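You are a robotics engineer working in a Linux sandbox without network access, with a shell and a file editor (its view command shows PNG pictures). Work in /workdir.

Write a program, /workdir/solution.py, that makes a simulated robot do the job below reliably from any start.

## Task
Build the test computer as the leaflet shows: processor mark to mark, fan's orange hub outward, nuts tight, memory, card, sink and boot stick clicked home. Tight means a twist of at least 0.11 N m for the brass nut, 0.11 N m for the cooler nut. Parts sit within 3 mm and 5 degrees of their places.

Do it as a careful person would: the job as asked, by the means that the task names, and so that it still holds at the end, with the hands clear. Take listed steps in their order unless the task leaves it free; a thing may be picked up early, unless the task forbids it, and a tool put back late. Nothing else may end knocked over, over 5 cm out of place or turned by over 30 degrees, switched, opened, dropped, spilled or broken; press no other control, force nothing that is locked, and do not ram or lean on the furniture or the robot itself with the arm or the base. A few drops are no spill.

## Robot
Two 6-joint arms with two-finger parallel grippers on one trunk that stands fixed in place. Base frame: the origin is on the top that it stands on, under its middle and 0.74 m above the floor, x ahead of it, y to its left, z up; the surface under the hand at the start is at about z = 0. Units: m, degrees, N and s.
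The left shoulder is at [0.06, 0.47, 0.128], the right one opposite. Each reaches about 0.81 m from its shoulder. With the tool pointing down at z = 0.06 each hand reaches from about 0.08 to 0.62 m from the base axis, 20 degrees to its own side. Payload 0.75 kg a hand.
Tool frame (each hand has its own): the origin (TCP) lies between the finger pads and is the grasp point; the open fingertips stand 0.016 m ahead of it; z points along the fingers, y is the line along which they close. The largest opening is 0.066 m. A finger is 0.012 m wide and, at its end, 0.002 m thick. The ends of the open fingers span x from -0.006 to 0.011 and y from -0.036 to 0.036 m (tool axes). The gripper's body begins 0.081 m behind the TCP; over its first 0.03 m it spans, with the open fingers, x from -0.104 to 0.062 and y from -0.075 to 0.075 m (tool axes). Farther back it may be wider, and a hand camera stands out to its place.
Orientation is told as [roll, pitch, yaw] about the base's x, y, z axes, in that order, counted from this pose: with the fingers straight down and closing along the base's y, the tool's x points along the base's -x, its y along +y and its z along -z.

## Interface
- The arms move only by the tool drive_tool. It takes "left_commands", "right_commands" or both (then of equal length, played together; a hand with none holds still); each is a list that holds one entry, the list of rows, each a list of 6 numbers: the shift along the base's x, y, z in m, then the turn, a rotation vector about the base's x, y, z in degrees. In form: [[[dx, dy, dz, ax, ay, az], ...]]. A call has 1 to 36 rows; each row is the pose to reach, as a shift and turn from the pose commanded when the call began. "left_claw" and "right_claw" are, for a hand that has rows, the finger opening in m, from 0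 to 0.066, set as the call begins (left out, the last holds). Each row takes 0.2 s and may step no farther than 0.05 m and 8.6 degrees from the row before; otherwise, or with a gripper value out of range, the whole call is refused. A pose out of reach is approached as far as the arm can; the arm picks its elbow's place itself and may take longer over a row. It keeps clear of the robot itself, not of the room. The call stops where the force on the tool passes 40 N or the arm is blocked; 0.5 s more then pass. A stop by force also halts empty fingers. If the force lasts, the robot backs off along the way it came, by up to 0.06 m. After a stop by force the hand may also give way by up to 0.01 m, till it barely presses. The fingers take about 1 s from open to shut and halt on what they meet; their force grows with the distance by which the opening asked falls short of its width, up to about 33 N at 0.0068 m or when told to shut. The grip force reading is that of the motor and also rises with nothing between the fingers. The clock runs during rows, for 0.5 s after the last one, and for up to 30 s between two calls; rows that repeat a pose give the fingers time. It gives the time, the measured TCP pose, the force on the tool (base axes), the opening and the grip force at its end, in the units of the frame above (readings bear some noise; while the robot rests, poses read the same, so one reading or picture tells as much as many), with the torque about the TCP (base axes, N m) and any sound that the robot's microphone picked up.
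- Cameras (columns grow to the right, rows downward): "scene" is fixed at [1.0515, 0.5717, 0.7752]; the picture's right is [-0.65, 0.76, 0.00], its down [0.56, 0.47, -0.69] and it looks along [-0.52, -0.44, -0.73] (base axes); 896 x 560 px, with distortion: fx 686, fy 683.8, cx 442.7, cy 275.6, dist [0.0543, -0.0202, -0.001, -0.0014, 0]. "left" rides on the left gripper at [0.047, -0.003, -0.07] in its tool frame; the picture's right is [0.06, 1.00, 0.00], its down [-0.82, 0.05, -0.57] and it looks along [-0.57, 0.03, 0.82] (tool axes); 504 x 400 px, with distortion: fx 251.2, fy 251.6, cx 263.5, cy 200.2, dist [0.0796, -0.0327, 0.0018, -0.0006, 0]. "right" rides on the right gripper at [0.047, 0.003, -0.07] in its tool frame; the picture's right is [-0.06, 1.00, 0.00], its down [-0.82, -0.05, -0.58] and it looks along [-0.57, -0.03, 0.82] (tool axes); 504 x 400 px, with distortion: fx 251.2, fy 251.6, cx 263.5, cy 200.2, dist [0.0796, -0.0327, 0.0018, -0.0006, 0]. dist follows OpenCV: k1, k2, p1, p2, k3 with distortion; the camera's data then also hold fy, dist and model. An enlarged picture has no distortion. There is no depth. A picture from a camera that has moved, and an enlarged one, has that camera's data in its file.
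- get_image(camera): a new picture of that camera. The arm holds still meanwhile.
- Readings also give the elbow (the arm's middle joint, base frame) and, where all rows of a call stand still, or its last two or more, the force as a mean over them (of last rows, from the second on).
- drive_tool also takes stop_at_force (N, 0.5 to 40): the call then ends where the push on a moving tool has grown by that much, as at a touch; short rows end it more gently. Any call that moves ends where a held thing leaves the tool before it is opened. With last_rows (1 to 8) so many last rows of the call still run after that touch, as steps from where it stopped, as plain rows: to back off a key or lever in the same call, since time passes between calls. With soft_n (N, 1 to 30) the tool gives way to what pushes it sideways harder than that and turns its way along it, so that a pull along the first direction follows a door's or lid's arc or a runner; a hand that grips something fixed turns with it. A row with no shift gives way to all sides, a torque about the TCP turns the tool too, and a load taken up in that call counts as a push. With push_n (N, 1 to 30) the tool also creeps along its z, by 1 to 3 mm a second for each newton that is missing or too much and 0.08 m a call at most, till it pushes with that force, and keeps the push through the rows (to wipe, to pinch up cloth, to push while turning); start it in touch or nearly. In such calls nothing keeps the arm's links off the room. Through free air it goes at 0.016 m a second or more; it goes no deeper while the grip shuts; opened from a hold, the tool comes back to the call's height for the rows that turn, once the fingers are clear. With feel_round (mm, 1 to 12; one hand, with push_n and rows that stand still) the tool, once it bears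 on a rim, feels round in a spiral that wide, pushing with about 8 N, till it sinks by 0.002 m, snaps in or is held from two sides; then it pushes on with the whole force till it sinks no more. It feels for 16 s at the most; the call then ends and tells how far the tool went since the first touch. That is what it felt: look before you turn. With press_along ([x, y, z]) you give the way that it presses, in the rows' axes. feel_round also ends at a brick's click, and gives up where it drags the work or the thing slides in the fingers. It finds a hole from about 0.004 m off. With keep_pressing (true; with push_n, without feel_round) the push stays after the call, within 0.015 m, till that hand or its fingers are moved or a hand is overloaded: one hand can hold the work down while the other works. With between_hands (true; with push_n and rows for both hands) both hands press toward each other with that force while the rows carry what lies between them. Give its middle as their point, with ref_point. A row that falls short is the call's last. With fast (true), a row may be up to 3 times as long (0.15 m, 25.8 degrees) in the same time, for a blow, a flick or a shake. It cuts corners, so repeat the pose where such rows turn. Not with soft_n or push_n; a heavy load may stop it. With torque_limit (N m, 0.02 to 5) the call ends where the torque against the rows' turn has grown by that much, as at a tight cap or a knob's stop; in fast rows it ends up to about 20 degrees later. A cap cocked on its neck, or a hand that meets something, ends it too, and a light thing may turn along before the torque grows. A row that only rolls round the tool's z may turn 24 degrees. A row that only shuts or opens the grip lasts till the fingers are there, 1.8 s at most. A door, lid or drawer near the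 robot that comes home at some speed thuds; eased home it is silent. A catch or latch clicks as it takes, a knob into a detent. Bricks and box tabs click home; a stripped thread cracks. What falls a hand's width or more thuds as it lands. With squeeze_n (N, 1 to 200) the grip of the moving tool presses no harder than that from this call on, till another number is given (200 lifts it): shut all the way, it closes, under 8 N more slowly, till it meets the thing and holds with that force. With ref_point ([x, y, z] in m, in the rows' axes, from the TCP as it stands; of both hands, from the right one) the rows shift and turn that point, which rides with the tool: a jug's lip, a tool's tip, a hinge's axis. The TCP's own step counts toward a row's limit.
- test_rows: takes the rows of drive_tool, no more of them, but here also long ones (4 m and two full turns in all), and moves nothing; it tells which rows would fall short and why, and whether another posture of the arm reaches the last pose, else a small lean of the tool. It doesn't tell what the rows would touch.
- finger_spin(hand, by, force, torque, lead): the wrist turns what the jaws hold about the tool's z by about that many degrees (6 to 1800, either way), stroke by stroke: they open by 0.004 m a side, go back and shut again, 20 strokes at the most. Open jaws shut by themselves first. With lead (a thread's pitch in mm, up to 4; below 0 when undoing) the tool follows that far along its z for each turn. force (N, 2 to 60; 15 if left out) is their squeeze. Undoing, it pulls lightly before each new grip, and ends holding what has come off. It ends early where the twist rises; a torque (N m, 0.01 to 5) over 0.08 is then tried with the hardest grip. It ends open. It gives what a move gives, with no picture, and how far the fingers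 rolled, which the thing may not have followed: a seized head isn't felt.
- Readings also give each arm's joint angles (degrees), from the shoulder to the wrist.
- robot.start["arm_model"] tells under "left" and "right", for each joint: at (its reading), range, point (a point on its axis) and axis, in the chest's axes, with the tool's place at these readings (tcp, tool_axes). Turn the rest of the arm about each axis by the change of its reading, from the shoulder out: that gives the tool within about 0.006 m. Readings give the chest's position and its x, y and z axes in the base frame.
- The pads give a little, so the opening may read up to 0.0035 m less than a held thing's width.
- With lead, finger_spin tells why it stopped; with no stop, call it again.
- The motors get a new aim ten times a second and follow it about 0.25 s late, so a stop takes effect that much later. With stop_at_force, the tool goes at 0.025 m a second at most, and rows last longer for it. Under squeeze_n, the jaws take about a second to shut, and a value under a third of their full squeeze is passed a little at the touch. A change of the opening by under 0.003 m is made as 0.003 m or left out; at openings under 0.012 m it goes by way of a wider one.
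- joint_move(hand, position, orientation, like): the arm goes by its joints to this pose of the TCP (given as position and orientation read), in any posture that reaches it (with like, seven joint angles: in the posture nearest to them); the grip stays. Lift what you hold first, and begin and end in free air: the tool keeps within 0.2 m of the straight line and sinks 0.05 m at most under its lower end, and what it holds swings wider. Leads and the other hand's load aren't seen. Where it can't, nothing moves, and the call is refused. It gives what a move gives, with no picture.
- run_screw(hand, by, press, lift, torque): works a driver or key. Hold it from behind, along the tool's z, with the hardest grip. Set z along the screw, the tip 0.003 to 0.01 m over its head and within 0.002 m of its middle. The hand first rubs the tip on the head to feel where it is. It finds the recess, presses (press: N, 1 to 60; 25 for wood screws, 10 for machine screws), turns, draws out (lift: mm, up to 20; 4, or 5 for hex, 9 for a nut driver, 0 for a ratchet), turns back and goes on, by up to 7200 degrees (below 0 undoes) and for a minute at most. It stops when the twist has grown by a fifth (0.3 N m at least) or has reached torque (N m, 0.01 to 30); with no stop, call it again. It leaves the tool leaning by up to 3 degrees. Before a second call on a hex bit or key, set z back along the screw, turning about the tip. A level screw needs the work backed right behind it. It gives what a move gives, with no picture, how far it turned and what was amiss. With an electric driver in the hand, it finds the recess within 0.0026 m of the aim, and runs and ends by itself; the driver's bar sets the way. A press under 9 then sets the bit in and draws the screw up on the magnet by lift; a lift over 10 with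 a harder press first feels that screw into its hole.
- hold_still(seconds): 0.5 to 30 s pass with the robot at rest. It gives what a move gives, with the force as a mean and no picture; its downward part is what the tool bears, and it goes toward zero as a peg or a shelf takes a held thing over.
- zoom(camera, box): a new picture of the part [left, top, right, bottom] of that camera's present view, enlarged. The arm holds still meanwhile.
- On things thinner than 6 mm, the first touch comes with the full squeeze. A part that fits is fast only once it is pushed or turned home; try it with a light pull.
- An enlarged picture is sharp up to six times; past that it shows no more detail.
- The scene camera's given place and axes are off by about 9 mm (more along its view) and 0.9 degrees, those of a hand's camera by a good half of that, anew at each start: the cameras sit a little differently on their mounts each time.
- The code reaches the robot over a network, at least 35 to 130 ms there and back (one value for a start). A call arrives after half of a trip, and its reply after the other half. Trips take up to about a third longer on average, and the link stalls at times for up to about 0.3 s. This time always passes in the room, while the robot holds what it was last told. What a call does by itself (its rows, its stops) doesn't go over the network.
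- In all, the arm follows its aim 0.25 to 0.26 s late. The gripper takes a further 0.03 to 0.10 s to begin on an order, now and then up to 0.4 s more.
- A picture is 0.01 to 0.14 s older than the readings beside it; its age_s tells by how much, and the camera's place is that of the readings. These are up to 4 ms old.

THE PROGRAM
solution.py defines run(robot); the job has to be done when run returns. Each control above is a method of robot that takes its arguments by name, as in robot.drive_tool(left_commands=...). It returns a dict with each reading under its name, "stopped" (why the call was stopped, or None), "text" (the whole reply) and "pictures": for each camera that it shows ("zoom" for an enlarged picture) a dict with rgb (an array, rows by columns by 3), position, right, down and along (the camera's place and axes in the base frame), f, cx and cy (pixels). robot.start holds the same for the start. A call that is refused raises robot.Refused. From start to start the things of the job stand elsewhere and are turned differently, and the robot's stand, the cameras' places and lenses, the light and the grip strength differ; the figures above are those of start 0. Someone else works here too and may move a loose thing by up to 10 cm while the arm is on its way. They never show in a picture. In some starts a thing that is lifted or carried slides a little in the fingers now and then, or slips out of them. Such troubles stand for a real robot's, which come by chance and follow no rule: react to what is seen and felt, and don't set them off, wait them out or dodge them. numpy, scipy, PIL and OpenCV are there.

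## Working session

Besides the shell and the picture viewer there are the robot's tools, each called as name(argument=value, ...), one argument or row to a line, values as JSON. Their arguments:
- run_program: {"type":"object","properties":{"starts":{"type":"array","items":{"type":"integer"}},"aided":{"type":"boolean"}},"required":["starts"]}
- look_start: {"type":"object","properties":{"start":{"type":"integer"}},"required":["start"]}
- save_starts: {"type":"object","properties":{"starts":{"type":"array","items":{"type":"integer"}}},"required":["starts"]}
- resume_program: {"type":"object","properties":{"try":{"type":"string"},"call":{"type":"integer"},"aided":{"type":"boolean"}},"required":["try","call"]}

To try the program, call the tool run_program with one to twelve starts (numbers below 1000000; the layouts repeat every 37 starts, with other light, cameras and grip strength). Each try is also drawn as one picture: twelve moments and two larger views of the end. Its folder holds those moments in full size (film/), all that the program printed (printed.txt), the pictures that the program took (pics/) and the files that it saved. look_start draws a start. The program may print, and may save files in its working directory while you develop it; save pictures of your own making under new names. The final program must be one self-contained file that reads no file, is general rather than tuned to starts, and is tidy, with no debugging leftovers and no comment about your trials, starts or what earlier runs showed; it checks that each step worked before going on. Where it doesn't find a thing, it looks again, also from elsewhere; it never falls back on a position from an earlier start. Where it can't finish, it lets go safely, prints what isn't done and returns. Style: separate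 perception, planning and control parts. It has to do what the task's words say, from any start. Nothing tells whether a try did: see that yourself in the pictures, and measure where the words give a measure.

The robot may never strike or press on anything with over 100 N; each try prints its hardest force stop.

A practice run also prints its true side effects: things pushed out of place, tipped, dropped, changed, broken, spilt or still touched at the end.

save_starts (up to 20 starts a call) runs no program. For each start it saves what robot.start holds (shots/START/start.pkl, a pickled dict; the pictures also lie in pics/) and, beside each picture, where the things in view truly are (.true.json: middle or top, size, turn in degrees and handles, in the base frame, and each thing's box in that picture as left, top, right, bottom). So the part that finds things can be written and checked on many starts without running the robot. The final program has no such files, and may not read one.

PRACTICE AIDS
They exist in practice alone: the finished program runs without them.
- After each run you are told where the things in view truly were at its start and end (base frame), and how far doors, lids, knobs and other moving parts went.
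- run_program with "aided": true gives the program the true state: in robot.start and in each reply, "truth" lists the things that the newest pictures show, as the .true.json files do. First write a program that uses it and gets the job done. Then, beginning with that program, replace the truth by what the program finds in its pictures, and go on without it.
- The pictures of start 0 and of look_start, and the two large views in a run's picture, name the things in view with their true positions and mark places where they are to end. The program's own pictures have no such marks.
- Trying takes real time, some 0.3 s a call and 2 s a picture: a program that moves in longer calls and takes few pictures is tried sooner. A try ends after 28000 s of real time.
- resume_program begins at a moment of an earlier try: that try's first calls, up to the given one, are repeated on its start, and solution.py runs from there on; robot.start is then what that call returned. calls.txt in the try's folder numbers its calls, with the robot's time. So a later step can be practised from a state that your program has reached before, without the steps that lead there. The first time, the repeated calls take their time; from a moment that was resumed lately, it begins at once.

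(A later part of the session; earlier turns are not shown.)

```bash
cd /workdir; cat src/a_geometry.py src/b_models.py src/b_parts.py
```

```text
from contextlib import suppress
from copy import copy
from dataclasses import dataclass, field, replace
from functools import cache, cached_property, partial
from operator import attrgetter
from itertools import groupby, product

import cv2
import numpy as np
from scipy.spatial import ConvexHull
from scipy.spatial.transform import Rotation

# ======================================================================================
# Geometry
# ======================================================================================

MM = 0.001
DEG = np.pi / 180
X, Y, Z = np.eye(3)
DOWN = np.diag([-1.0, 1.0, -1.0])


def rot(vector):
    return cv2.Rodrigues(np.asarray(vector, float))[0]


def rotvec(matrix):
    return Rotation.from_matrix(matrix[:3, :3]).as_rotvec()


def pose(rotation=None, position=(0, 0, 0)):
    result = np.eye(4)
    if rotation is not None:
        result[:3, :3] = rotation
    result[:3, 3] = position
    return result


def at(x=0.0, y=0.0, z=0.0, yaw=0.0):
    """A pose given in millimetres and degrees."""
    return pose(rot(Z * yaw * DEG), np.array([x, y, z]) * MM)


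def shift(vector):
    return pose(None, vector)


def turn_about(vector, centre):
    rotation = rot(vector)
    return pose(rotation, centre - rotation @ centre)


def inverse(matrix):
    return pose(matrix[:3, :3].T, -matrix[:3, :3].T @ matrix[:3, 3])


def carry(matrix, points):
    return np.asarray(points) @ matrix[:3, :3].T + matrix[:3, 3]


def unit(vectors):
    return vectors / (np.linalg.norm(vectors, axis=-1, keepdims=True) + 1e-12)


def yaw_of(matrix):
    return np.arctan2(matrix[1, 0], matrix[0, 0])


def wrap(angle):
    return (angle + np.pi) % (2 * np.pi) - np.pi


def difference(start, end):
    """Shift and rotation vector that lead from one pose to another."""
    return end[:3, 3] - start[:3, 3], rotvec(end[:3, :3] @ start[:3, :3].T)


def between(start, end, share):
    move, turn = difference(start, end)
    return pose(rot(turn * share) @ start[:3, :3], start[:3, 3] + move * share)


def upright(place, model):
    """A pose at the height and tilt of a model pose, with the position and heading of another."""
    move, turn = difference(model, place)
    return pose(rot(Z * turn[2]) @ model[:3, :3], model[:3, 3] + move * [1, 1, 0])


def ranges(counts):
    """For counts [2, 3]: the owners [0, 0, 1, 1, 1] and the ranks [0, 1, 0, 1, 2]."""
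    owner = np.repeat(np.arange(len(counts)), counts)
    return owner, np.arange(len(owner)) - (np.cumsum(counts) - counts)[owner]


@dataclass
class Solid:
    """A convex piece of a thing: its corners in millimetres and its colour."""
    corners: np.ndarray
    colour: tuple
    exact: bool = True


def box(xs, ys, zs, colour, exact=True):
    return Solid(np.array([[x, y, z] for x in xs for y in ys for z in zs], float), colour, exact)


def bevelled(xs, ys, zs, colour, bevel):
    corners = box(xs, ys, zs, colour).corners
    inward = -np.sign(corners - corners.mean(axis=0)) * bevel
    return Solid(np.concatenate([corners + inward * (1 - axis) for axis in (X, Y, Z)]), colour)


def rod(centre, radius, span, colour, axis=2, sides=20, exact=True):
    """A cylinder along one axis; centre holds the two other coordinates in cyclic order."""
    angles = (np.arange(sides) + 0.5) * 2 * np.pi / sides
    corners = np.array([[centre[0] + radius * np.cos(a), centre[1] + radius * np.sin(a), end]
                        for end in span for a in angles])
    return Solid(np.roll(corners, axis + 1, axis=1), colour, exact)


def walls(xs, ys, zs, thickness, colour):
    """Four walls inside the given outline."""
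    (x0, x1), (y0, y1), t = xs, ys, thickness
    return [box((x0, x0 + t), ys, zs, colour), box((x1 - t, x1), ys, zs, colour),
            box(xs, (y0, y0 + t), zs, colour), box(xs, (y1 - t, y1), zs, colour)]


def about(middle, half):
    return middle - half, middle + half


class Shape:
    """A rigid thing as a union of convex solids, with their planes and edges in metres."""

    def __init__(self, solids):
        planes, counts, ends, normals, owners, bounds = [], [], [], [], [], []
        for index, solid in enumerate(solids):
            corners = solid.corners * MM
            hull = ConvexHull(corners)
            alike = np.abs(hull.equations[:, None] - hull.equations[None]).max(axis=2) < 1e-6
            face = alike.argmax(axis=1)
            planes.append(hull.equations[np.unique(face)])
            counts.append(len(planes[-1]))
            bounds.append(box(*zip(corners.min(axis=0), corners.max(axis=0)), None).corners)
            if not solid.exact:
                continue
            facet, corner = np.nonzero(face[:, None] < face[hull.neighbors])
            pairs = hull.simplices[facet[:, None], (corner[:, None] + [1, 2]) % 3]
            ends.append(corners[pairs])
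            normals.append(hull.equations[np.c_[facet, hull.neighbors[facet, corner]], :3])
            owners.append(np.full(len(pairs), index))
        self.solids = solids
        self.planes = np.concatenate(planes)
        self.plane_count = np.array(counts)
        self.first_plane = np.cumsum(counts) - self.plane_count
        self.bounds = np.array(bounds)
        self.colours = np.array([solid.colour for solid in solids], float)
        self.edge_ends = np.concatenate(ends) if ends else np.zeros((0, 2, 3))
        self.edge_normals = np.concatenate(normals) if ends else np.zeros((0, 2, 3))
        self.edge_owner = np.concatenate(owners) if ends else np.zeros(0, int)
        self.low = self.bounds.min(axis=(0, 1))
        self.high = self.bounds.max(axis=(0, 1))
        self.corners = box(*zip(self.low, self.high), None).corners
        self.box = np.c_[self.corners, np.ones(8)].T
        self.middles, self.halves = self.bounds.mean(axis=1), np.ptp(self.bounds, axis=1) / 2

    def top_near(self, point):
        """The height of the highest solid within a fingertip of a point of the ground plan."""
        near = (np.abs(self.middles[:, :2] - point) < self.halves[:, :2] + 2 * MM).all(axis=1)
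        return (self.middles + self.halves)[near, 2].max()

    @cached_property
    def skin(self):
        """Points all over the surface, closer together on small solids."""
        points = []
        for solid in self.solids:
            spacing = np.clip(np.ptp(solid.corners, axis=0).max() / 14, 3, 12)
            found = []
            for triangle in solid.corners[ConvexHull(solid.corners).simplices]:
                count = int(np.ptp(triangle, axis=0).max() / spacing * 1.5) + 1
                shares = np.array([(a, b, count - a - b) for a in range(count + 1) for b in range(count + 1 - a)])
                found.append(shares / count @ triangle)
            found = np.concatenate(found)
            points += [solid.corners, found[np.unique(np.round(found / spacing), axis=0, return_index=True)[1]]]
        return np.concatenate(points) * MM

    @cached_property
    def patches(self):
        """Points spread evenly over the open surface, with their normals and the solids that they belong to."""
        hulls = [ConvexHull(solid.corners * MM) for solid in self.solids]
        triangles = np.concatenate([hull.points[hull.simplices] for hull in hulls])
        normals = np.concatenate([hull.equations[:, :3] for hull in hulls])
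        owners = ranges(np.array([len(hull.simplices) for hull in hulls]))[0]
        areas = np.linalg.norm(np.cross(*(triangles[:, 1:] - triangles[:, :1]).transpose(1, 0, 2)), axis=1)
        random = np.random.default_rng(0)
        chosen = random.choice(len(areas), 3000, p=areas / areas.sum())
        points = np.einsum("ij,ijk->ik", random.dirichlet(np.ones(3), len(chosen)), triangles[chosen])
        outside = (points + 0.02 * MM * normals[chosen]) @ self.planes[:, :3].T + self.planes[:, 3]
        bare = np.flatnonzero(np.maximum.reduceat(outside, self.first_plane, axis=1).min(axis=1) > 0)[:150]
        return points[bare], normals[chosen[bare]], owners[chosen[bare]]


def gap(points, bodies, reach):
    """About the least distance from points to bodies, a list of (shape, pose): at most reach, negative inside."""
    if not bodies:
        return reach
    points = np.ascontiguousarray(points.T)
    corners = np.array([place[:3] for _, place in bodies]) @ np.array([shape.box for shape, _ in bodies])
    apart = np.maximum(corners.min(axis=2) - points.max(axis=1), points.min(axis=1) - corners.max(axis=2)).max(axis=1)
    for index in np.argsort(apart):
        margin = max(reach, 0)
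        if apart[index] > margin:
            break
        shape, place = bodies[index]
        local = place[:3, :3].T @ (points - place[:3, 3:])
        local = local[:, ((local > shape.low[:, None] - margin) & (local < shape.high[:, None] + margin)).all(axis=0)]
        if not local.size:
            continue
        near = True
        for axis, coordinates in enumerate(local):
            near = near & (np.abs(coordinates - shape.middles[:, axis, None]) < shape.halves[:, axis, None] + margin)
        solid, point = np.nonzero(near)
        if len(solid):
            counts = shape.plane_count[solid]
            pair, rank = ranges(counts)
            planes = shape.planes[shape.first_plane[solid][pair] + rank]
            outside = np.einsum("ij,ji->i", planes[:, :3], local[:, point[pair]]) + planes[:, 3]
            reach = min(reach, np.maximum.reduceat(outside, np.cumsum(counts) - counts).min())
    return reach


def skin(bodies, step=1):
    return np.concatenate([carry(place, shape.skin[::step]) for shape, place in bodies])
# ======================================================================================
# Models of the kit and of the hand (millimetres; x ahead, y left, z up as they stand in the trays)
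# ======================================================================================

BLUE, DARK_BLUE, TEAL, GREEN = (50, 125, 190), (65, 100, 160), (40, 150, 150), (60, 125, 85)
WHITE, PALE, STEEL, ALLOY = (225, 225, 225), (205, 205, 203), (185, 185, 185), (170, 172, 177)
GREY, SLATE, BLACK, HOLE = (150, 150, 152), (105, 105, 108), (50, 50, 52), (14, 14, 14)
RED, YELLOW, BRASS, COPPER = (190, 45, 55), (220, 200, 75), (190, 155, 65), (180, 110, 55)
CREAM, BROWN, ORANGE, MAT = (210, 203, 182), (80, 50, 42), (200, 108, 55), (145, 178, 158)
SHINY = (BRASS, COPPER, STEEL)


def patch(points, z, colour, exact=True):
    """A flat mark on a level surface."""
    return Solid(np.array([[x, y, level] for x, y in points for level in (z - 0.05, z + 0.03)], float), colour, exact)


def spot(x, y, radius, z, colour, stretch=1.0):
    angles = np.arange(16) * np.pi / 8
    return patch(np.c_[x + stretch * radius * np.cos(angles), y + radius * np.sin(angles)], z, colour)


def stud(x, y, foot, top):
    rings = [rod((x, y), radius, span, STEEL, sides=12).corners
             for radius, span in ((1.9, (foot, top - 1.7)), (1.0, (top - 1, top - 0.3)))]
    return Solid(np.concatenate(rings), STEEL)


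def pocket(centre, half, span, wall, chamfer, colour, floor=HOLE):
    """An open box whose mouth is chamfered."""
    (x, y), (half_x, half_y), (foot, top) = centre, half, span
    profile = [(0, foot), (0, top), (wall - chamfer, top), (wall, top - 1.3 * chamfer), (wall, foot)]
    solids = [box(about(x, half_x - wall / 2), about(y, half_y - wall / 2), (foot, foot + 0.3), floor, False)]
    for side in (1, -1):
        for corners in ([[x + side * (half_x - d), y + end * half_y, z] for d, z in profile for end in (1, -1)],
                        [[x + end * half_x, y + side * (half_y - d), z] for d, z in profile for end in (1, -1)]):
            solids.append(Solid(np.array(corners), colour))
    return solids


def brackets(centre, half, legs, wall, top, colour):
    """Four corner pieces round a rectangle."""
    (x, y), (half_x, half_y) = centre, half
    return [box((x + a * half_x, x + a * (half_x - along_x)), (y + b * half_y, y + b * (half_y - along_y)),
                (0, top), colour)
            for a in (1, -1) for b in (1, -1) for along_x, along_y in ((wall, legs[1]), (legs[0], wall))]


TRAY_X, TRAY_Y, TRAY_FLOOR, TRAY_RIM = (-147.6, 175.3), (195.1, 445.1), 4.0, 11.0
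BOARD_STUDS = ((-80, -142), (82, 58))
POST = (-66, 89)
STANDOFFS = ((-80, -22), (-80, 58), (20, -137), (20, -42), (82, -142))
BAYS = ((55, 115), (55, 145))
COOLER_STUDS = ((20, 52), (20, -52))
MEMORY_SLOTS = tuple((21, -104.2 + 9 * index) for index in range(4))


def trays():
    solids = [box((-420, 225), (-590, 590), (-20, 0), MAT, False)]
    for side in (1, -1):
        ys = sorted(side * np.array(TRAY_Y))
        solids += [box(TRAY_X, ys, (0, TRAY_FLOOR), GREY)] + walls(TRAY_X, ys, (TRAY_FLOOR, TRAY_RIM), 2.8, GREY)
    holders = [((-90, 235), (44, 16), 14, 3), ((-90, 375), (20.8, 20.8), 9.5, 2.5), ((90, 348), (4.6, 8.5), 14, 2),
               ((10, 300), (38.5, 8.3), 25, 2.8), ((10, 340), (38.5, 8.3), 25, 2.8), ((147, 412), (3.6, 12.1), 11.3, 1.8),
               ((45, 380), (70, 6.7), 18, 2.8), ((45, 418), (70, 6.7), 18, 2.8)]
    for centre, half, top, wall in holders:
        solids += pocket(centre, half, (TRAY_FLOOR, top), wall, 0.9, SLATE, SLATE)
    solids += [box(about(7 + x, 2.2), about(240, 28.2), (TRAY_FLOOR, 12), SLATE) for x in (-11.3, 11.3)]
    solids += [box(about(83, 11), about(235, 11), (TRAY_FLOOR, 12), SLATE, False),
               box((-117, -109), about(-340, 48), (TRAY_FLOOR, 12), SLATE, False),
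               box((-100, -84.5), about(-335, 75), (TRAY_FLOOR, 16), SLATE, False)]
    solids += [box((-8, 142), about(y, 6), (TRAY_FLOOR, 17.8), SLATE, False) for y in (-390, -235)]
    return Shape(solids)


def leaflet():
    face = [[x + back, y, z] for x, z in ((-150, 0), (-270, 285)) for y in (-213, 213) for back in (0, -3)]
    return Shape([Solid(np.array(face, float), WHITE, False), box((-335, -150), (-213, 213), (0, 4), WHITE, False)])


def frame():
    solids = [bevelled((-105, 105), (-165, 165), (4, 12), ALLOY, 1.5),
              box(about(POST[0], 5.8), about(POST[1], 5.8), (12, 138), ALLOY), stud(*POST, 138, 147)]
    solids += [rod(centre, 4.5, (12, 24), BRASS, sides=6) for centre in BOARD_STUDS + STANDOFFS]
    solids += [stud(*centre, 24, 33) for centre in BOARD_STUDS]
    for centre in BAYS:
        solids += pocket(centre, (39, 8.9), (12, 47), 3.5, 1.7, (68, 66, 65), (68, 66, 65))
    return Shape(solids)


def board():
    solids = [box((-95.4, 95.8), (-114.8, 114.8), (-1.6, 0), DARK_BLUE), box((-92, 94), (-90, 90), (-0.1, 0.01), BLUE),
              spot(-80, -100, 2.4, 0, HOLE), spot(82, 100, 2.4, 0, HOLE),
              patch([(43.8, -40.2), (60.2, -40.2), (60.2, -23.9)], 0, YELLOW),
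              box((-58, -48), (-64.2, -30.2), (0, 8.3), WHITE), box((-34.5, 45), (90, 113.6), (0, 31), (160, 160, 160)),
              box(about(20, 19), about(0, 19), (0, 2.7), (80, 80, 82)), box(about(20, 16), about(0, 16), (0, 2.75), BRASS),
              box(about(79, 10), about(45, 15), (0, 1.15), (90, 90, 92))]
    solids += [spot(x, y, 2.85, 0.02, BLACK, 1.4) for x, y in ((-81.3, -82.9), (-81.3, 82.9), (84.2, 82.9))]
< truncated lines 332-343 >
...1.2, 71.2)]
    return Shape(solids)


def nut(colour):
    return Shape([rod((0, 0), 7.87, (2.9, 12.9), colour, sides=24), rod((0, 0), 4.5, (0, 2.9), colour, exact=False),
                  spot(0, 0, 2.1, 12.9, tuple(0.35 * np.array(colour)))])


def coin():
    return Shape([rod((0, 10), 10, (-1.6, 1.6), STEEL, axis=0, sides=32)])


def sink():
    fins = [box((-12, 12), about(y, 0.68), (2, 17), BRASS) for y in np.linspace(-17.35, 17.35, 10)]
    return Shape(fins + [box((-12, 12), (-18, 18), (0, 2), BRASS)])


def processor():
    return Shape([box(about(0, 18.8), about(0, 18.8), (0, 1.25), GREEN),
                  box(about(0, 16.45), about(0, 16.45), (1.25, 4.65), PALE),
                  patch([(15.9, -15.9), (3, -15.9), (15.9, -3)], 4.65, YELLOW)])


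def contact_frame():
    return Shape(walls(about(0, 28), about(0, 28), (0, 6.5), 5.45, RED))


def cooler():
    solids = [box((-40, 40), (-20, 20), (30, 105.5), (120, 120, 120)), box((-40, 40), (-20, 20), (105.5, 106.1), PALE),
              box(about(0, 17.8), about(0, 17.8), (0, 8), COPPER), box((-20, 20), (-14, 14), (8, 30), COPPER, False),
              box((-9.1, 9.1), (-61, 61), (8, 11), PALE)]
    for side in (1, -1):
        solids += [rod((22.1 * side, y), 3, (106.1, 107.4), COPPER, sides=12) for y in (9, -9)]
        solids += [spot(0, 52 * side, 2.7, 11, BLACK),
                   box((41 * side, 43.5 * side), (-48.5, -20), (24, 72), BLACK),
                   box((33 * side, 43.5 * side), (-48.5, -46), (24, 72), BLACK),
                   box((32 * side, 43.5 * side), (-48.5, -20), (24, 27), BLACK)]
    return Shape(solids)


def fan():
    solids = [box((-40, 40), (8.4 * side, 12.5 * side), (0, 80), CREAM) for side in (1, -1)]
    return Shape(solids + [rod((40, 0), 40, (-8.4, 8.4), CREAM, 1, 24, False),
                           rod((40, 0), 37, (-12.53, 12.53), BROWN, 1, 32),
                           rod((40, 0), 10, (-12.56, 0), ORANGE, 1, 12, False),
                           rod((40, 0), 13, (0, 12.56), CREAM, 1, 12, False)])


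def memory():
    return Shape([bevelled((-63.1, 63.1), (-3.3, 3.3), (9, 40), RED, 0.95), box((-66.5, 66.5), (-0.8, 0.8), (0, 31), BLACK),
                  box((44, 60.2), (-3.5, 3.5), (9, 40.2), WHITE)])


def card():
    solids = [box((0.9, 30), (-80, 90.2), (12.2, 105.1), WHITE), box((-0.8, 0.8), (-80.2, 91.5), (8, 105.3), BLACK),
              box((-0.8, 0.8), (-44.5, 44.5), (0, 8), BRASS, False), box((-2, 29), (96.2, 97.2), (4.9, 112), GREY),
              box((3.1, 24.7), (97.2, 122), (110.4, 112), STEEL), spot(14, 111, 2.9, 112, SLATE)]
    for y in (-37.1, 46.9):
        solids += [rod((y, 58.9), 38.3, (29.9, 30.02), BLACK, 0, 32), rod((y, 58.9), 10, (29.9, 30.05), TEAL, 0, 12, False)]
    return Shape(solids)


def boot_stick():
    return Shape([bevelled((-4.55, 4.55), (-9, 9), (11.5, 45.4), YELLOW, 1.5),
                  box((-2.25, 2.25), (-6, 6), (0, 11.5), STEEL, False)])


def drive():
    labels = [box((-28, 28), about(4.85 * side, 0.03), (38.7, 89), PALE) for side in (1, -1)]
    return Shape([bevelled((-35.1, 35.1), (-4.85, 4.85), (0, 100), TEAL, 0.6)] + labels)


def blade(side):
    """The slim end of a finger in the tool's axes, with the hand shut."""
    corners = [[-1.3, 0, 15.3], [8.4, 0, 15.3], [-1.3, 1.9, 15.3], [8.4, 1.9, 15.3],
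               [-14.3, 3.5, -20], [15.4, 3.5, -20], [-14.3, 17.4, -20], [15.4, 17.4, -20]]
    return Shape([Solid(np.array(corners) * [1, side, 1], BLACK, False)])


def knuckle(side):
    sections = ((-20, (-14.3, 16), (3.5, 17.4)), (-41, (-22, 24), (5.5, 27)), (-54, (-27, 27), (7, 28)),
                (-81, (-22, 22), (7, 30)))
    solids = [box(xs, side * np.array(ys), (z,), None).corners for z, xs, ys in sections]
    return Shape([Solid(np.concatenate(part), BLACK, False) for part in (solids[:2], solids[1:])])


FINGER_EDGES = np.array([[[8.44, 1.83, 15.2], [18.35, 24.06, -35]], [[-27.06, 7.03, -55], [-1.32, -0.11, 15.2]],
                         [[-1.32, -0.11, 15.2], [8.44, -0.11, 15.2]]]) * MM
BLADES = {side: blade(side) for side in (1, -1)}
KNUCKLES = {side: knuckle(side) for side in (1, -1)}
PALM = Shape([box((-21, 21), (-75, 75), (-107, -81), BLACK, False), box((-30, 29), (-26, 26), (-205, -81), BLACK, False),
              box((-106, -58), (-22, 22), (-130, -88), BLACK, False), box((-60, -25), (-12, 12), (-135, -95), BLACK, False)])
LENS = Shape([box((37, 62), (-13, 13), (-92, -68), BLACK, False)])
LINKS = (Shape([box((-25, 25), (-45, 45), (-30, 310), BLACK, False), box((-25, 85), (-45, 45), (270, 325), BLACK, False)]),
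         Shape([box((-22, 22), (-32, 32), (-25, 320), BLACK, False)]))
PLINTH = Shape([rod((0, 0), 112, (-128, -108), BLACK, exact=False), rod((0, 0), 65, (-108, 20), BLACK, exact=False)])
BEHIND_LEAFLET = Shape([Solid(np.array([(x, y, z) for x, z in ((-151, 0), (-271, 285), (-420, 285), (-420, 0))
                                        for y in (-213, 213)], float), WHITE, False)])
PAD = np.array([3.3, 0, 11.3]) * MM
TIP = np.array([[-1.3, 0, 15.3], [8.4, 0, 15.3]]) * MM
NARROWEST, WIDEST = 0.0122, 0.066


def opened(width, margin):
    return float(np.clip(width + 2 * margin, NARROWEST, WIDEST))


def hand_bodies(tool, opening):
    """The two blades first, then the bulkier pieces of a hand."""
    fingers = [(shapes[side], tool @ shift(Y * side * opening / 2)) for shapes in (BLADES, KNUCKLES) for side in (1, -1)]
    return fingers + [(PALM, tool), (LENS, tool)]
# ======================================================================================
# The kinds of part: how each may be gripped, how it may lie, and what it takes to seat it
# ======================================================================================


@dataclass
class Pinch:
    """Two opposite faces: their normal, distance, and the spots between them for the pads, best first (mm)."""
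    axis: np.ndarray
    width: float
    spots: list
    sweep: float = 60

    def tools(self, inward):
        """Tool poses with their costs, leaning about the line between the pads by up to the sweep from a direction."""
        angles = [angle for angle in np.arange(-180, 180, 7.5) if abs(angle) <= self.sweep]
        for (*spot, cost), angle, side in product(self.spots, angles, (1, -1)):
            along, across = rot(self.axis * angle * DEG) @ inward, side * self.axis
            axes = np.c_[np.cross(across, along), across, along]
            yield pose(axes, np.array(spot) * MM - axes @ PAD), cost


@dataclass
class Grasps:
    """Tool poses in a part's frame, with the width gripped and a cost for each."""
    tools: np.ndarray
    widths: np.ndarray
    costs: np.ndarray
    checked: dict = field(default_factory=dict)

    @staticmethod
    def listed(entries):
        """Grasps from a list of (tool, width, cost), without repeats."""
        found = {fingerprint(entry[0]): entry for entry in reversed(entries)}
        return Grasps(*map(np.array, zip(*found.values()))) if found else None

    def free(self, index, shape):
        """Whether the open hand keeps clear of the part itself."""
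        if index not in self.checked:
            hand = hand_bodies(self.tools[index], opened(self.widths[index], 2.5 * MM))
            self.checked[index] = gap(skin(hand), [(shape, at())], MM) >= 0.15 * MM
        return self.checked[index]


@dataclass(eq=False)
class Kind:
    """Heights are in millimetres above the seat: of its mouth, of the part before it is fastened, and of letting go.
    Pinches serve while it is upright, holds when it has fallen. Of the turns that leave its outline as it is,
    alike ones give other ways to sit in the seat, twins differ in colour, and the same ones can't be told apart."""
    shape: Shape
    pinches: list
    holds: list
    mouth: float
    snug: float = 0.0
    let_go: float = 0.0
    alike: list = field(default_factory=lambda: [at()])
    twins: list = field(default_factory=lambda: [at()])
    same: list = field(default_factory=lambda: [at()])
    clicks: bool = False
    screws: bool = False
    stands: bool = False
    focus: tuple = (0, 0, 0)
    crown: tuple = (0, 0)
    aside: tuple = (0, 0, 0)
    weight: float = 0.1
    play: float = 0.0

    @cached_property
    def middle(self):
        return (self.shape.low + self.shape.high) / 2

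    @cached_property
    def size(self):
        return np.linalg.norm(self.shape.high - self.shape.low) / 2

    @cached_property
    def attitudes(self):
        """The ways in which it stands or lies steadily on a level top, as far as their outlines differ."""
        found = {}
        for tip, yaw in product((0 * X, 90 * X, -90 * X, 90 * Y, -90 * Y, 180 * X), range(0, 360, 15)):
            turned = at(yaw=yaw) @ pose(rot(tip * DEG))
            looks = (pose((turned @ a @ b @ c)[:3, :3]) for a, b, c in product(self.alike, self.twins, self.same))
            extent = np.abs(pose(rot(tip * DEG))[:3, :3]) @ (self.shape.high - self.shape.low)
            if extent[:2].min() > 0.24 * extent[2]:
                found.setdefault(min(map(fingerprint, looks)), turned[:3, :3])
        return sorted(found.values(), key=lambda axes: -round(axes[2, 2]))

    @cached_property
    def grasps(self):
        found = []
        for pinch in self.pinches:
            inward = -Z if abs(pinch.axis[2]) < 0.5 else X
            for tool, cost in pinch.tools(inward):
                found += [(turn @ tool, pinch.width * MM, cost) for turn in self.alike]
        return Grasps.listed(found)

    def righted(self, place):
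        """The most upright of the poses that can't be told from a given one."""
        return max((place @ turn for turn in self.same), key=lambda each: 10 * each[2, 2] + np.trace(each))

    def lying_grasps(self, place):
        """Grasps from above on a part that lies any way: deep enough to reach its faces, yet clear of what it lies on."""
        found = []
        for hold, turn in product(self.holds, self.alike):
            down = -(place @ turn)[2, :3]
            if abs(hold.axis @ down) > 0.8:
                continue
            floor = (self.shape.skin @ down).max()
            for tool, cost in hold.tools(unit(down - hold.axis * (hold.axis @ down))):
                lowest = (carry(tool, TIP) @ down).max() + abs(hold.axis @ down) * hold.width * MM / 2
                for lift in max(lowest - floor + 0.8 * MM, 0) + np.array([0, 2.5 * MM]):
                    if lift * (tool[:3, 2] @ down) < 4.9 * MM and lift * abs(tool[:3, 0] @ down) < 3 * MM:
                        found.append((turn @ shift(-lift * down) @ tool, hold.width * MM, cost + 4 + lift / MM))
        return Grasps.listed(found)


def fingerprint(matrix):
    return np.round(matrix[:3] * [99.7, 99.7, 99.7, 1997]).astype(int).tobytes()


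def turns(count, axis=Z, centre=(0, 0, 0)):
    return [turn_about(axis * 2 * np.pi * index / count, np.array(centre) * MM) for index in range(count)]


def grid(xs, ys, zs, middle=(0, 0), cost=0.0):
    """Spots for the pads: the worse the farther from the middle, and each level a little worse than the one before."""
    return [(x, y, z, cost + np.hypot(x - middle[0], y - middle[1]) / 15 + 0.4 * rank)
            for x, y, (rank, z) in product(xs, ys, enumerate(zs))]


def nut_kind(colour):
    return Kind(nut(colour), [Pinch(Y, 15.7, grid([0], [0], (8, 9.5)))],
                [Pinch(Y, 15.7, grid([0], [0], [7.9])), Pinch(Z, 12.9, grid([0], [0], [6.45]))],
                mouth=7.2, snug=4.2, alike=turns(24), stands=True, screws=True)


BOARD = Kind(board(), [Pinch(Y, 44.5, grid([3.4], [0], (4.8, 5.6, 6.4), (3.4, 0)), 45),
                       Pinch(X, 44.5, grid([20], [16.6], (4.8, 5.6, 6.4), (20, 0)), 45)], [], mouth=9, weight=3)
BRASS_NUT, COOLER_NUT = nut_kind(BRASS), nut_kind(BLACK)
COIN = Kind(coin(), [Pinch(X, 3.2, grid([0], [0], (15, 17, 19)), 0)], [Pinch(Y, 20, grid([0], [0], [10]))],
            mouth=8.4, alike=turns(24, X, (0, 0, 10)), play=4.5)
SINK = Kind(sink(), [Pinch(X, 24, grid([0], (0, -9, 9), (9, 12))), Pinch(Y, 36, grid([0], [0], (9, 12)))],
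            [Pinch(axis, width, grid([0], [0], [8.5])) for axis, width in ((X, 24), (Y, 36), (Z, 17))],
            mouth=3.5, snug=1.1, alike=turns(2), clicks=True, stands=True)
PROCESSOR = Kind(processor(), [Pinch(axis, 35, grid([0], [0], (5.6, 6.3, 7, 7.6)), 40) for axis in (X, Y)],
                 [Pinch(axis, 35, grid([0], [0], [2.3])) for axis in (X, Y)], mouth=2, twins=turns(4), stands=True)
CONTACT_FRAME = Kind(
    contact_frame(),
    [Pinch(Y, 56, grid((0, -18, 18), [0], (5, 5.8, 6.6))), Pinch(X, 56, grid([0], (0, -18, 18), (5, 5.8, 6.6))),
     Pinch(Y, 5.45, grid([0], (25.3, -25.3), (5, 5.8, 6.6))), Pinch(X, 5.45, grid((25.3, -25.3), [0], (5, 5.8, 6.6)))],
    [Pinch(Y, 5.45, grid((0, -15, 15), (25.3, -25.3), [3.25])), Pinch(X, 5.45, grid((25.3, -25.3), (0, -15, 15), [3.25])),
     Pinch(Z, 6.5, grid((25.3, -25.3), (25.3, 0, -25.3), [3.25]) + grid([0], (25.3, -25.3), [3.25]))],
    mouth=4.7, same=[a @ b for a, b in product(turns(4), turns(2, X, (0, 0, 3.25)))], stands=True)
COOLER = Kind(cooler(), [Pinch(Y, 40, grid((0, -22, 22), [0], (92, 99)), 100)],
              [Pinch(Y, 40, grid((-28, 28), [0], (80, 95))), Pinch(X, 18.2, grid([0], (-50, 50), [9.5])),
               Pinch(X, 35.6, grid([0], (-12, 12), [4]))], mouth=10, weight=3, stands=True)
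FAN = Kind(fan(), [Pinch(Y, 25, grid([0], [0], [77]) + grid((-30, 30), [0], [74]), 100)],
           [Pinch(Y, 25, grid((-35, 0, 35), [0], (75, 5)) + grid((-35, 35), [0], [40]))],
           mouth=45, let_go=10, twins=turns(2), same=turns(4, Y, (0, 0, 40)), weight=1, aside=(0, -6, 0), stands=True)
MEMORY = Kind(memory(), [Pinch(Y, 6.6, grid((0, -15, 15, -30, 30, -50, 52), [0], (29, 34)), 100)],
              [Pinch(Y, 6.6, grid((0, -25, 25, -52, 52), [0], (30, 17))), Pinch(Z, 40, grid((0, -20, 20, -40, 40), [0], [20]))],
              mouth=4.5, snug=0.7, twins=turns(2), clicks=True, weight=0.3)
CARD_TAB = Pinch(Z, 1.6, grid([14], [111], [111.2]))
CARD = Kind(card(), [Pinch(X, 30.8, grid([14.6], (0, -20, 20, -45, 45), [92], (14.6, 0))
                           + grid([14.6], (0, -20, 20), (76, 62), (14.6, 0), 2), 100)],
            [Pinch(X, 30.8, grid([14.6], (0, -35, 35, -70, 80), (95, 22), (14.6, 0)) + grid([14.6], (-70, 80), [58], (14.6, 0)))],
            mouth=8.2, snug=1.6, clicks=True, focus=(7, 55, 55), crown=(4, 0), weight=3)
BOOT_STICK = Kind(boot_stick(), [Pinch(X, 9.1, grid([0], (0, -5, 5), (36, 41, 31, 26, 21)), 90),
                                 Pinch(Y, 18, grid([0], [0], (36, 41, 22)), 90)],
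                  [Pinch(axis, width, grid([0], [0], (28, 38, 18))) for axis, width in ((X, 9.1), (Y, 18))],
                  mouth=7.6, snug=4, same=turns(2), clicks=True)
DRIVE = Kind(drive(), [Pinch(Y, 9.7, grid((0, -20, 20), [0], [88]), 100)],
             [Pinch(Y, 9.7, grid((-28, 0, 28), [0], (92, 8)) + grid((-28, 28), [0], [50]))],
             mouth=31, same=turns(2), weight=0.6)
```

```bash
cd /workdir; cat src/g_planning.py | sed -n 1,360p
```

```text
# ======================================================================================
# Planning: which hand takes a part how, and by which way the arm goes
# ======================================================================================

USABLE_STRETCH = 0.597
TAKING, LEAVING = 3 * MM, 2.5 * MM
BOARD_SPOTS = ((-54, 25, 0), (-54, -5, 0), (-54, 55, 0), (-54, 80, 0), (60, 12, 0), (-10, -66, 0), (-15, 60, 0))
PEDESTALS = ((5, 101.8, 31), (-12, 101.8, 31), (22, 101.8, 31))
PULLS = np.array([[-30, -21, 0], [-31, 17, 0]]) * MM
PLATE_SPOTS = ((-25, 125, 12), (-70, 135, 12), (-20, 105, 12))


class Trouble(Exception):
    """A step didn't work out."""


class NoRoute(Trouble):
    """No grasp brings a part from where it is to its seat."""


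def posture_cost(arm, tools):
    """How awkward tool poses are for an arm; infinite where it can't take them."""
    joints, stretch = arm.joints_for(tools)
    cost = 0.09 / np.maximum(FULL_STRETCH + 0.005 - stretch, 0.001) + 0.5 * (joints[..., 3] / (90 * DEG)) ** 2
    cost += (np.maximum(38 * DEG - joints[..., 4], 0) / (12 * DEG)) ** 2 + 0.3 * (joints[..., 5] / (150 * DEG)) ** 4
    return np.where((stretch < USABLE_STRETCH) & ((joints > JOINT_LOW) & (joints < JOINT_HIGH)).all(axis=-1), cost, np.inf)


def lean_cost(tools):
    """Hands and cameras that look straight down work best."""
    sight = 0.82 * tools[..., 2, 2] - 0.57 * tools[..., 2, 0]
    lean, slant = (np.arccos(np.clip(-cosine, -1, 1)) for cosine in (tools[..., 2, 2], sight))
    return (lean / (30 * DEG)) ** 2 + 0.5 * (slant / (60 * DEG)) ** 2


def closeness_cost(bodies, obstacles, least, ample):
    free = gap(skin(bodies), obstacles, ample)
    if free < max(0.5 * least - 1.2 * MM, -0.2 * MM):
        return np.inf
    return 2 * ((ample - free) / (ample - least)) ** 2 + 2 * max(least - free, 0) / MM


def hand_cost(tool, opening, obstacles):
    """How cramped a hand is among obstacles; infinite where it touches one."""
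    bodies = hand_bodies(tool, opening)
    cost = closeness_cost(bodies[2:], obstacles, 2 * MM, 12 * MM)
    return cost if cost == np.inf else cost + 0.5 * closeness_cost(bodies[:2], obstacles, 0.3 * MM, 2.5 * MM)


def link_cost(arm, tool, obstacles):
    """How close an arm's links come to the obstacles other than the first, which is the table."""
    return closeness_cost(list(zip(LINKS, arm.links_at(arm.joints_for(tool)[0]))), obstacles[1:], 10 * MM, 30 * MM)


@dataclass
class Stance:
    """An arm with a grasp on a part that stands at a place."""
    arm: Arm
    grasp: np.ndarray
    width: float
    place: np.ndarray
    cost: float

    @property
    def tool(self):
        return self.place @ self.grasp


def roomy_opening(world, part, stance, tools=None):
    """A comfortable opening for fingers in a stance, or as near to it as the things round them allow."""
    obstacles = world.obstacles([part]) + [(part.shape, stance.place)]
    for margin in np.array([7, 5.5, 4]) * MM:
        opening = opened(stance.width, margin + 2.5 * MM)
        hands = [body for tool in ([stance.tool] if tools is None else tools)
                 for height in (0, 0.012) for body in hand_bodies(raised(height)(tool), opening)]
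        if gap(skin(hands), obstacles, MM) > 0.15 * MM:
            return opened(stance.width, margin)
    return opened(stance.width, TAKING)


def pivot_cost(kind, places, tools):
    """How hard a part's weight tries to swing it about the line between the pads."""
    lever = places[..., :3, :3] @ kind.middle + places[..., :3, 3] - tools[..., :3, :3] @ PAD - tools[..., :3, 3]
    return (kind.weight * (np.cross(lever, Z) * tools[..., :3, 1]).sum(axis=-1) / 0.03) ** 2


class Access:
    """What each of some grasps costs one arm, at the best of some places of the part and through moves from there."""

    def __init__(self, arm, kind, grasps, places, moves, obstacles, margin):
        self.arm, self.kind, self.grasps, self.places = arm, kind, grasps, np.array(places)
        self.obstacles, self.margin, self.known = obstacles, margin, {}
        self.tools = np.array([[move(place) @ grasps.tools for move in moves] for place in places])
        self.rough = posture_cost(arm, self.tools).max(axis=1) + lean_cost(self.tools[:, 0])
        self.rough += pivot_cost(kind, self.places[:, None], self.tools[:, 0]) + grasps.costs / 2

    @property
    def least(self):
        return self.rough.min(axis=0)

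    def only(self, place):
        result = copy(self)
        result.places, result.tools, result.rough = (each[[place]] for each in (self.places, self.tools, self.rough))
        return result

    def crowding(self, place, index):
        tools = self.tools[place, :, index]
        key = fingerprint(tools[0])
            opening = opened(self.grasps.widths[index], self.margin)
            cost = 0.0 if self.grasps.free(index, self.kind.shape) else np.inf
            for tool in tools:
                cost = cost if cost == np.inf else max(cost, hand_cost(tool, opening, self.obstacles))
            if cost < np.inf:
                shut = hand_bodies(tools[0], self.grasps.widths[index])[:2]
                cost = max(cost, 0.5 * closeness_cost(shut, self.obstacles, 0.3 * MM, 2.5 * MM))
                cost += link_cost(self.arm, tools[0], self.obstacles)
            self.known[key] = cost

    def stance(self, index):
        best, cost = 0, np.inf
        for place in np.argsort(self.rough[:, index]):
            if self.rough[place, index] >= cost:
                break
            total = self.rough[place, index] + self.crowding(place, index)
            if total < cost:
                best, cost = place, total
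        return Stance(self.arm, self.grasps.tools[index], self.grasps.widths[index], self.places[best], cost)


class Anyhow:
    """Stands in for an Access where an arm only holds a part for a while, so that its grasp has to suit no place."""

    def __init__(self, arm, kind, obstacles):
        self.arm, self.kind, self.grasps, self.obstacles = arm, kind, kind.grasps, obstacles
        self.least = kind.grasps.costs / 2

    def stance(self, index):
        cost = self.least[index] if self.grasps.free(index, self.kind.shape) else np.inf
        return Stance(self.arm, self.grasps.tools[index], self.grasps.widths[index], None, cost)


@dataclass
class Route:
    """A part's way to its seat: stances for taking and leaving it in turn. Hands may meet in the air."""
    stances: list
    extra: float = 0.0
    in_air: bool = False

    @property
    def cost(self):
        return sum(stance.cost for stance in self.stances) + self.extra


NO_ROUTE = Route([], 60.0)


def cheaper(*routes):
    return min(routes, key=lambda route: route.cost)


def direct_route(take, leave, best):
    """One grasp that serves at both ends, if that beats the best route so far."""
    first = take.least
    bounds = first + leave.least
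    for index in np.argsort(bounds):
        if bounds[index] >= best.cost * (0.92 if best.stances else 1):
            break
        end = leave.stance(index)
        if end.cost + first[index] < best.cost:
            best = cheaper(best, Route([take.stance(index), end]))
    return best


def set_down_route(take, drop, lift, leave, best, extra=3.0):
    """The part is set down at one of the places that drop and lift share, and taken anew."""
    second = (lift.rough + leave.least).min(axis=1)
    bounds = (take.least + drop.rough).min(axis=1) + second + extra
    for place in np.argsort(bounds)[:30]:
        if bounds[place] >= 0.85 * best.cost:
            break
        there = direct_route(take, drop.only(place), Route([], best.cost - second[place] - extra))
        if there.stances:
            onward = direct_route(lift.only(place), leave, Route([], best.cost - there.cost - extra))
            if onward.stances:
                best = Route(there.stances + onward.stances, extra)
    return best


def backed(tool, distance):
    return tool @ shift(-Z * distance)


def clash_cost(shape, giving, taking):
    """How close two hands come to each other as one takes a part over and the other draws back."""
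    cost = 0.0
    for backs in ((0, 0), (0, 0.018), (0.018, 0), (0, 0.04), (0.04, 0)):
        first, second = (hand_bodies(backed(stance.grasp, back), opened(stance.width, margin))
                         for stance, back, margin in zip((giving, taking), backs, (LEAVING, TAKING)))
        if gap(skin(first + second, 2), [(shape, at())], MM) < MM:
            return np.inf
        cost = max(cost, closeness_cost(first[2:], second, 7 * MM, 20 * MM) + closeness_cost(first[:2], second, 3 * MM, 10 * MM))
        if cost == np.inf:
            break
    return cost


def meeting(world, kind, giving, taking, obstacles):
    """Stances of the two hands at the best place in the air for passing a part."""
    across = unit(giving.grasp[:3, 2] - taking.grasp[:3, 2])
    middle = (giving.grasp[:3, 3] + taking.grasp[:3, 3]) / 2
    ahead = -Y * giving.arm.side
    lined = Rotation.align_vectors([ahead], [across])[0].as_matrix()
    turns = [rot(Z * yaw * DEG) @ rot(X * tip * DEG) @ rot(ahead * roll * DEG) @ lined
             for yaw, tip, roll in product((-20, 0, 20), (-25, 0, 25), range(0, 360, 20))]
    spots = list(product((0.34, 0.42), (-0.08, 0, 0.08), (0.23, 0.29)))
    places = world.stand.pose @ np.array([shift(spot) @ pose(turn) @ shift(-middle) for spot in spots for turn in turns])
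    costs = np.zeros((2, len(places)))
    for cost, stance in zip(costs, (giving, taking)):
        tools = places @ stance.grasp
        cost += np.maximum(posture_cost(stance.arm, tools), posture_cost(stance.arm, backed(tools, 0.05)))
        cost += 0.05 * lean_cost(tools) + pivot_cost(kind, places, tools)
    for index in np.argsort(costs.sum(axis=0))[:25]:
        if costs[:, index].sum() == np.inf:
            break
        pair = [Stance(stance.arm, stance.grasp, stance.width, places[index], cost)
                for stance, cost in zip((giving, taking), costs[:, index])]
        left, right = (stance.arm.bodies(stance.arm.joints_for(stance.tool)[0]) for stance in pair)
        moving = skin(left + right + [(kind.shape, places[index])], 3)
        if min(gap(moving, obstacles, 0.03), gap(skin(left[-2:], 2), right, 0.03), gap(skin(right[-2:], 2), left, 0.03)) >= 0.03:
            return pair
    return None


def air_route(world, take, leave, best, extra=3.0):
    """The part passes from one hand to the other in the air."""
    def apart(point):
        ends = [access.grasps.tools[:, :3] @ np.r_[point, 1] for access in (take, leave)]
        return np.linalg.norm(ends[0][:, None] - ends[1][None], axis=2)

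    palms = apart(-0.1 * Z)
    crossed = np.abs(take.grasps.tools[:, :3, 1] @ leave.grasps.tools[:, :3, 1].T) < 0.2
    crossed &= take.grasps.tools[:, :3, 2] @ leave.grasps.tools[:, :3, 2].T < -0.5
    extras = extra + (np.maximum(0.16 - palms, 0) / 0.03) ** 2
    extras = np.where((palms > 0.1) & (crossed | (apart(PAD) > 0.009)), extras, np.inf)
    least, stances, effort = (take.least, leave.least), ({}, {}), 0
    bounds = least[0][:, None] + least[1][None] + extras + 3
    while bounds.min() < best.cost - 0.5 and effort < (400 if best.stances else 1500):
        pair = np.unravel_index(bounds.argmin(), bounds.shape)
        fresh = [side for side in (0, 1) if pair[side] not in stances[side]]
        if fresh:
            side, index = fresh[0], pair[fresh[0]]
            stances[side][index] = (take, leave)[side].stance(index)
            (bounds, bounds.T)[side][index] += stances[side][index].cost - least[side][index]
            effort += 0.2
            continue
        bounds[pair], giving, taking = np.inf, stances[0][pair[0]], stances[1][pair[1]]
        route = Route([giving, taking], extras[pair] + clash_cost(take.kind.shape, giving, taking), True)
        effort += 1
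        if route.cost + 3 < best.cost - 0.5:
            meet = meeting(world, take.kind, giving, taking, leave.obstacles)
            effort += 15
            if meet:
                route.stances[1:1] = meet
                best = cheaper(best, route)
    return best


def relay_route(world, take, leave):
    """The other hand holds the part for a while, so that the first one can take it anew."""
    helper = Anyhow(world.other(take.arm), take.kind, leave.obstacles)
    for _ in range(4):
        onward = air_route(world, helper, leave, NO_ROUTE)
        if not onward.stances:
            break
        unlike = np.abs(helper.grasps.tools - onward.stances[0].grasp)
        chosen = copy(helper)
        chosen.least = np.where(unlike.max(axis=(1, 2)) == 0, helper.least, np.inf)
        there = air_route(world, take, chosen, NO_ROUTE)
        if there.stances:
            return Route(there.stances + onward.stances[1:], there.extra + onward.extra, True)
        helper.least = np.where((unlike[:, :3, 3].max(axis=1) < 6 * MM) & (unlike.max(axis=(1, 2)) < 0.4), np.inf, helper.least)
    return NO_ROUTE


def stands_firm(relief, shape, place):
    """Whether a shape is borne on all sides of its middle, even if it is set down a little off."""
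    foot = shape.skin[shape.skin[:, 2] < 0.3 * MM] @ place[:3, :3].T
    reaches = foot @ np.array([rot(Z * turn * DEG)[0] for turn in range(0, 360, 30)]).T
    borne = [relief.under(place[:3, 3] + foot + 3 * MM * slip) > place[2, 3] - MM for slip in (X, -X, Y, -Y)]
    return all(each.any() and reaches[each].max(axis=0).min() > 3.5 * MM for each in borne)


def parking_places(world, part, obstacles):
    """Free places on the board and on the frame's plate where a part may stand for a while; for the card, on its end."""
    if part.kind is CARD:
        on_end = pose(rot(X * 90 * DEG), -Z * part.shape.low[1]) @ shift(-part.kind.middle * [1, 0, 1])
        places = [at(x, y, TRAY_FLOOR, yaw) @ on_end for x, y, yaw in product((-20, 30, 80), (-260, -320, -380), range(0, 360, 30))]
        return [place for place in places if gap(carry(place, part.shape.skin) + 9 * MM * Z, obstacles, 8 * MM) >= 8 * MM]
    bases = [world.frame.pose @ at(*spot) for spot in PLATE_SPOTS]
    if world.board.parent is world.frame:
        spots = BOARD_SPOTS + (PEDESTALS if part.shape.high[2] < 0.02 else ())
        spots += tuple(product((-45, -10, 55), (-66, -35, 20, 50, 68), [0])) if part.kind.screws else ()
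        bases += [world.board.pose @ at(*spot) for spot in spots]
    if world.cooler.parent is world.board and part.kind.screws:
        bases.append(world.cooler.pose @ at(z=106.1))
    places = [base @ at(yaw=yaw) for base in bases for yaw in np.arange(0, 360 / len(part.kind.alike), 15)]
    points, relief = part.shape.skin[::len(part.shape.skin) // 500 + 1], Relief(obstacles, BENCH_LOW, BENCH_HIGH)
    return [place for place in places if gap(carry(place, points) + 2.5 * MM * Z, obstacles, 2.4 * MM) >= 2.4 * MM
            and stands_firm(relief, part.shape, place)]


def held_grasp(world, part):
    return Grasps(inverse(part.local)[None], np.array([world.holder(part).opening + MM]), np.zeros(1), {0: True})


def takings(world, part, grasps, obstacles):
    """Each arm's access to a part where it lies. The fingers may cant one that has play in its holder."""
    cants = (0, -part.kind.play, part.kind.play) if part.kind.play and not part.moved else (0,)
    places = [part.pose @ turn_about(Y * cant * DEG, 3.5 * MM * Z) for cant in cants]
    takes = [Access(arm, part.kind, grasps, places, [raised(0), raised(0.03)], obstacles, TAKING) for arm in world.arms.values()]
    for take in takes:
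        take.rough[1:] += 2
    return takes


def plan_route(world, part, seat):
    """The easiest way to bring a part from where it lies, or from the hand that has it, to its seat."""
    kind, obstacles, holder = part.kind, world.obstacles(world.family(part)), world.holder(part)
    parking = cache(lambda: parking_places(world, part, obstacles) if kind.stands or kind is CARD else [])

    def leaving(arm, grasps):
        moves = [raised(kind.let_go * MM), raised((kind.mouth + 10) * MM)]
        return Access(arm, kind, grasps, [seat.pose @ turn for turn in kind.alike], moves, obstacles, LEAVING)

    def better(best, takes):
        for take in takes:
            best = direct_route(take, leaves[take.arm] if take.grasps is kind.grasps else leaving(take.arm, take.grasps), best)
        for take, leave in sorted(product(takes, leaves.values()), key=lambda pair: pair[0].least.min() + pair[1].least.min()):
            least = take.least.min() + leave.least.min()
            if least + 7 < best.cost and parking():
                drop = Access(take.arm, kind, take.grasps, parking(), [raised(0)], obstacles, LEAVING)
                lift = Access(leave.arm, kind, leave.grasps, parking(), [raised(0)], obstacles, TAKING)
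                best = set_down_route(take, drop, lift, leave, best)
            if take.arm is not leave.arm and least + 9 < best.cost:
                best = air_route(world, take, leave, best, 6.0 if kind.stands else 3.0)
        return best

    leaves = {arm: leaving(arm, kind.grasps) for arm in world.arms.values()}
    if holder:
        takes = [Access(holder, kind, held_grasp(world, part), [part.pose], [raised(0)], [], 0)]
        takes[0].rough[:] = 0
    else:
        takes = takings(world, part, kind.grasps, obstacles)
    best = better(NO_ROUTE, takes)
    lying = not holder and part.moved and best.cost > 25 and kind.lying_grasps(part.pose)
    if lying:
        takes = takings(world, part, lying, obstacles) + takes
        best = better(best, takes[:2])
```

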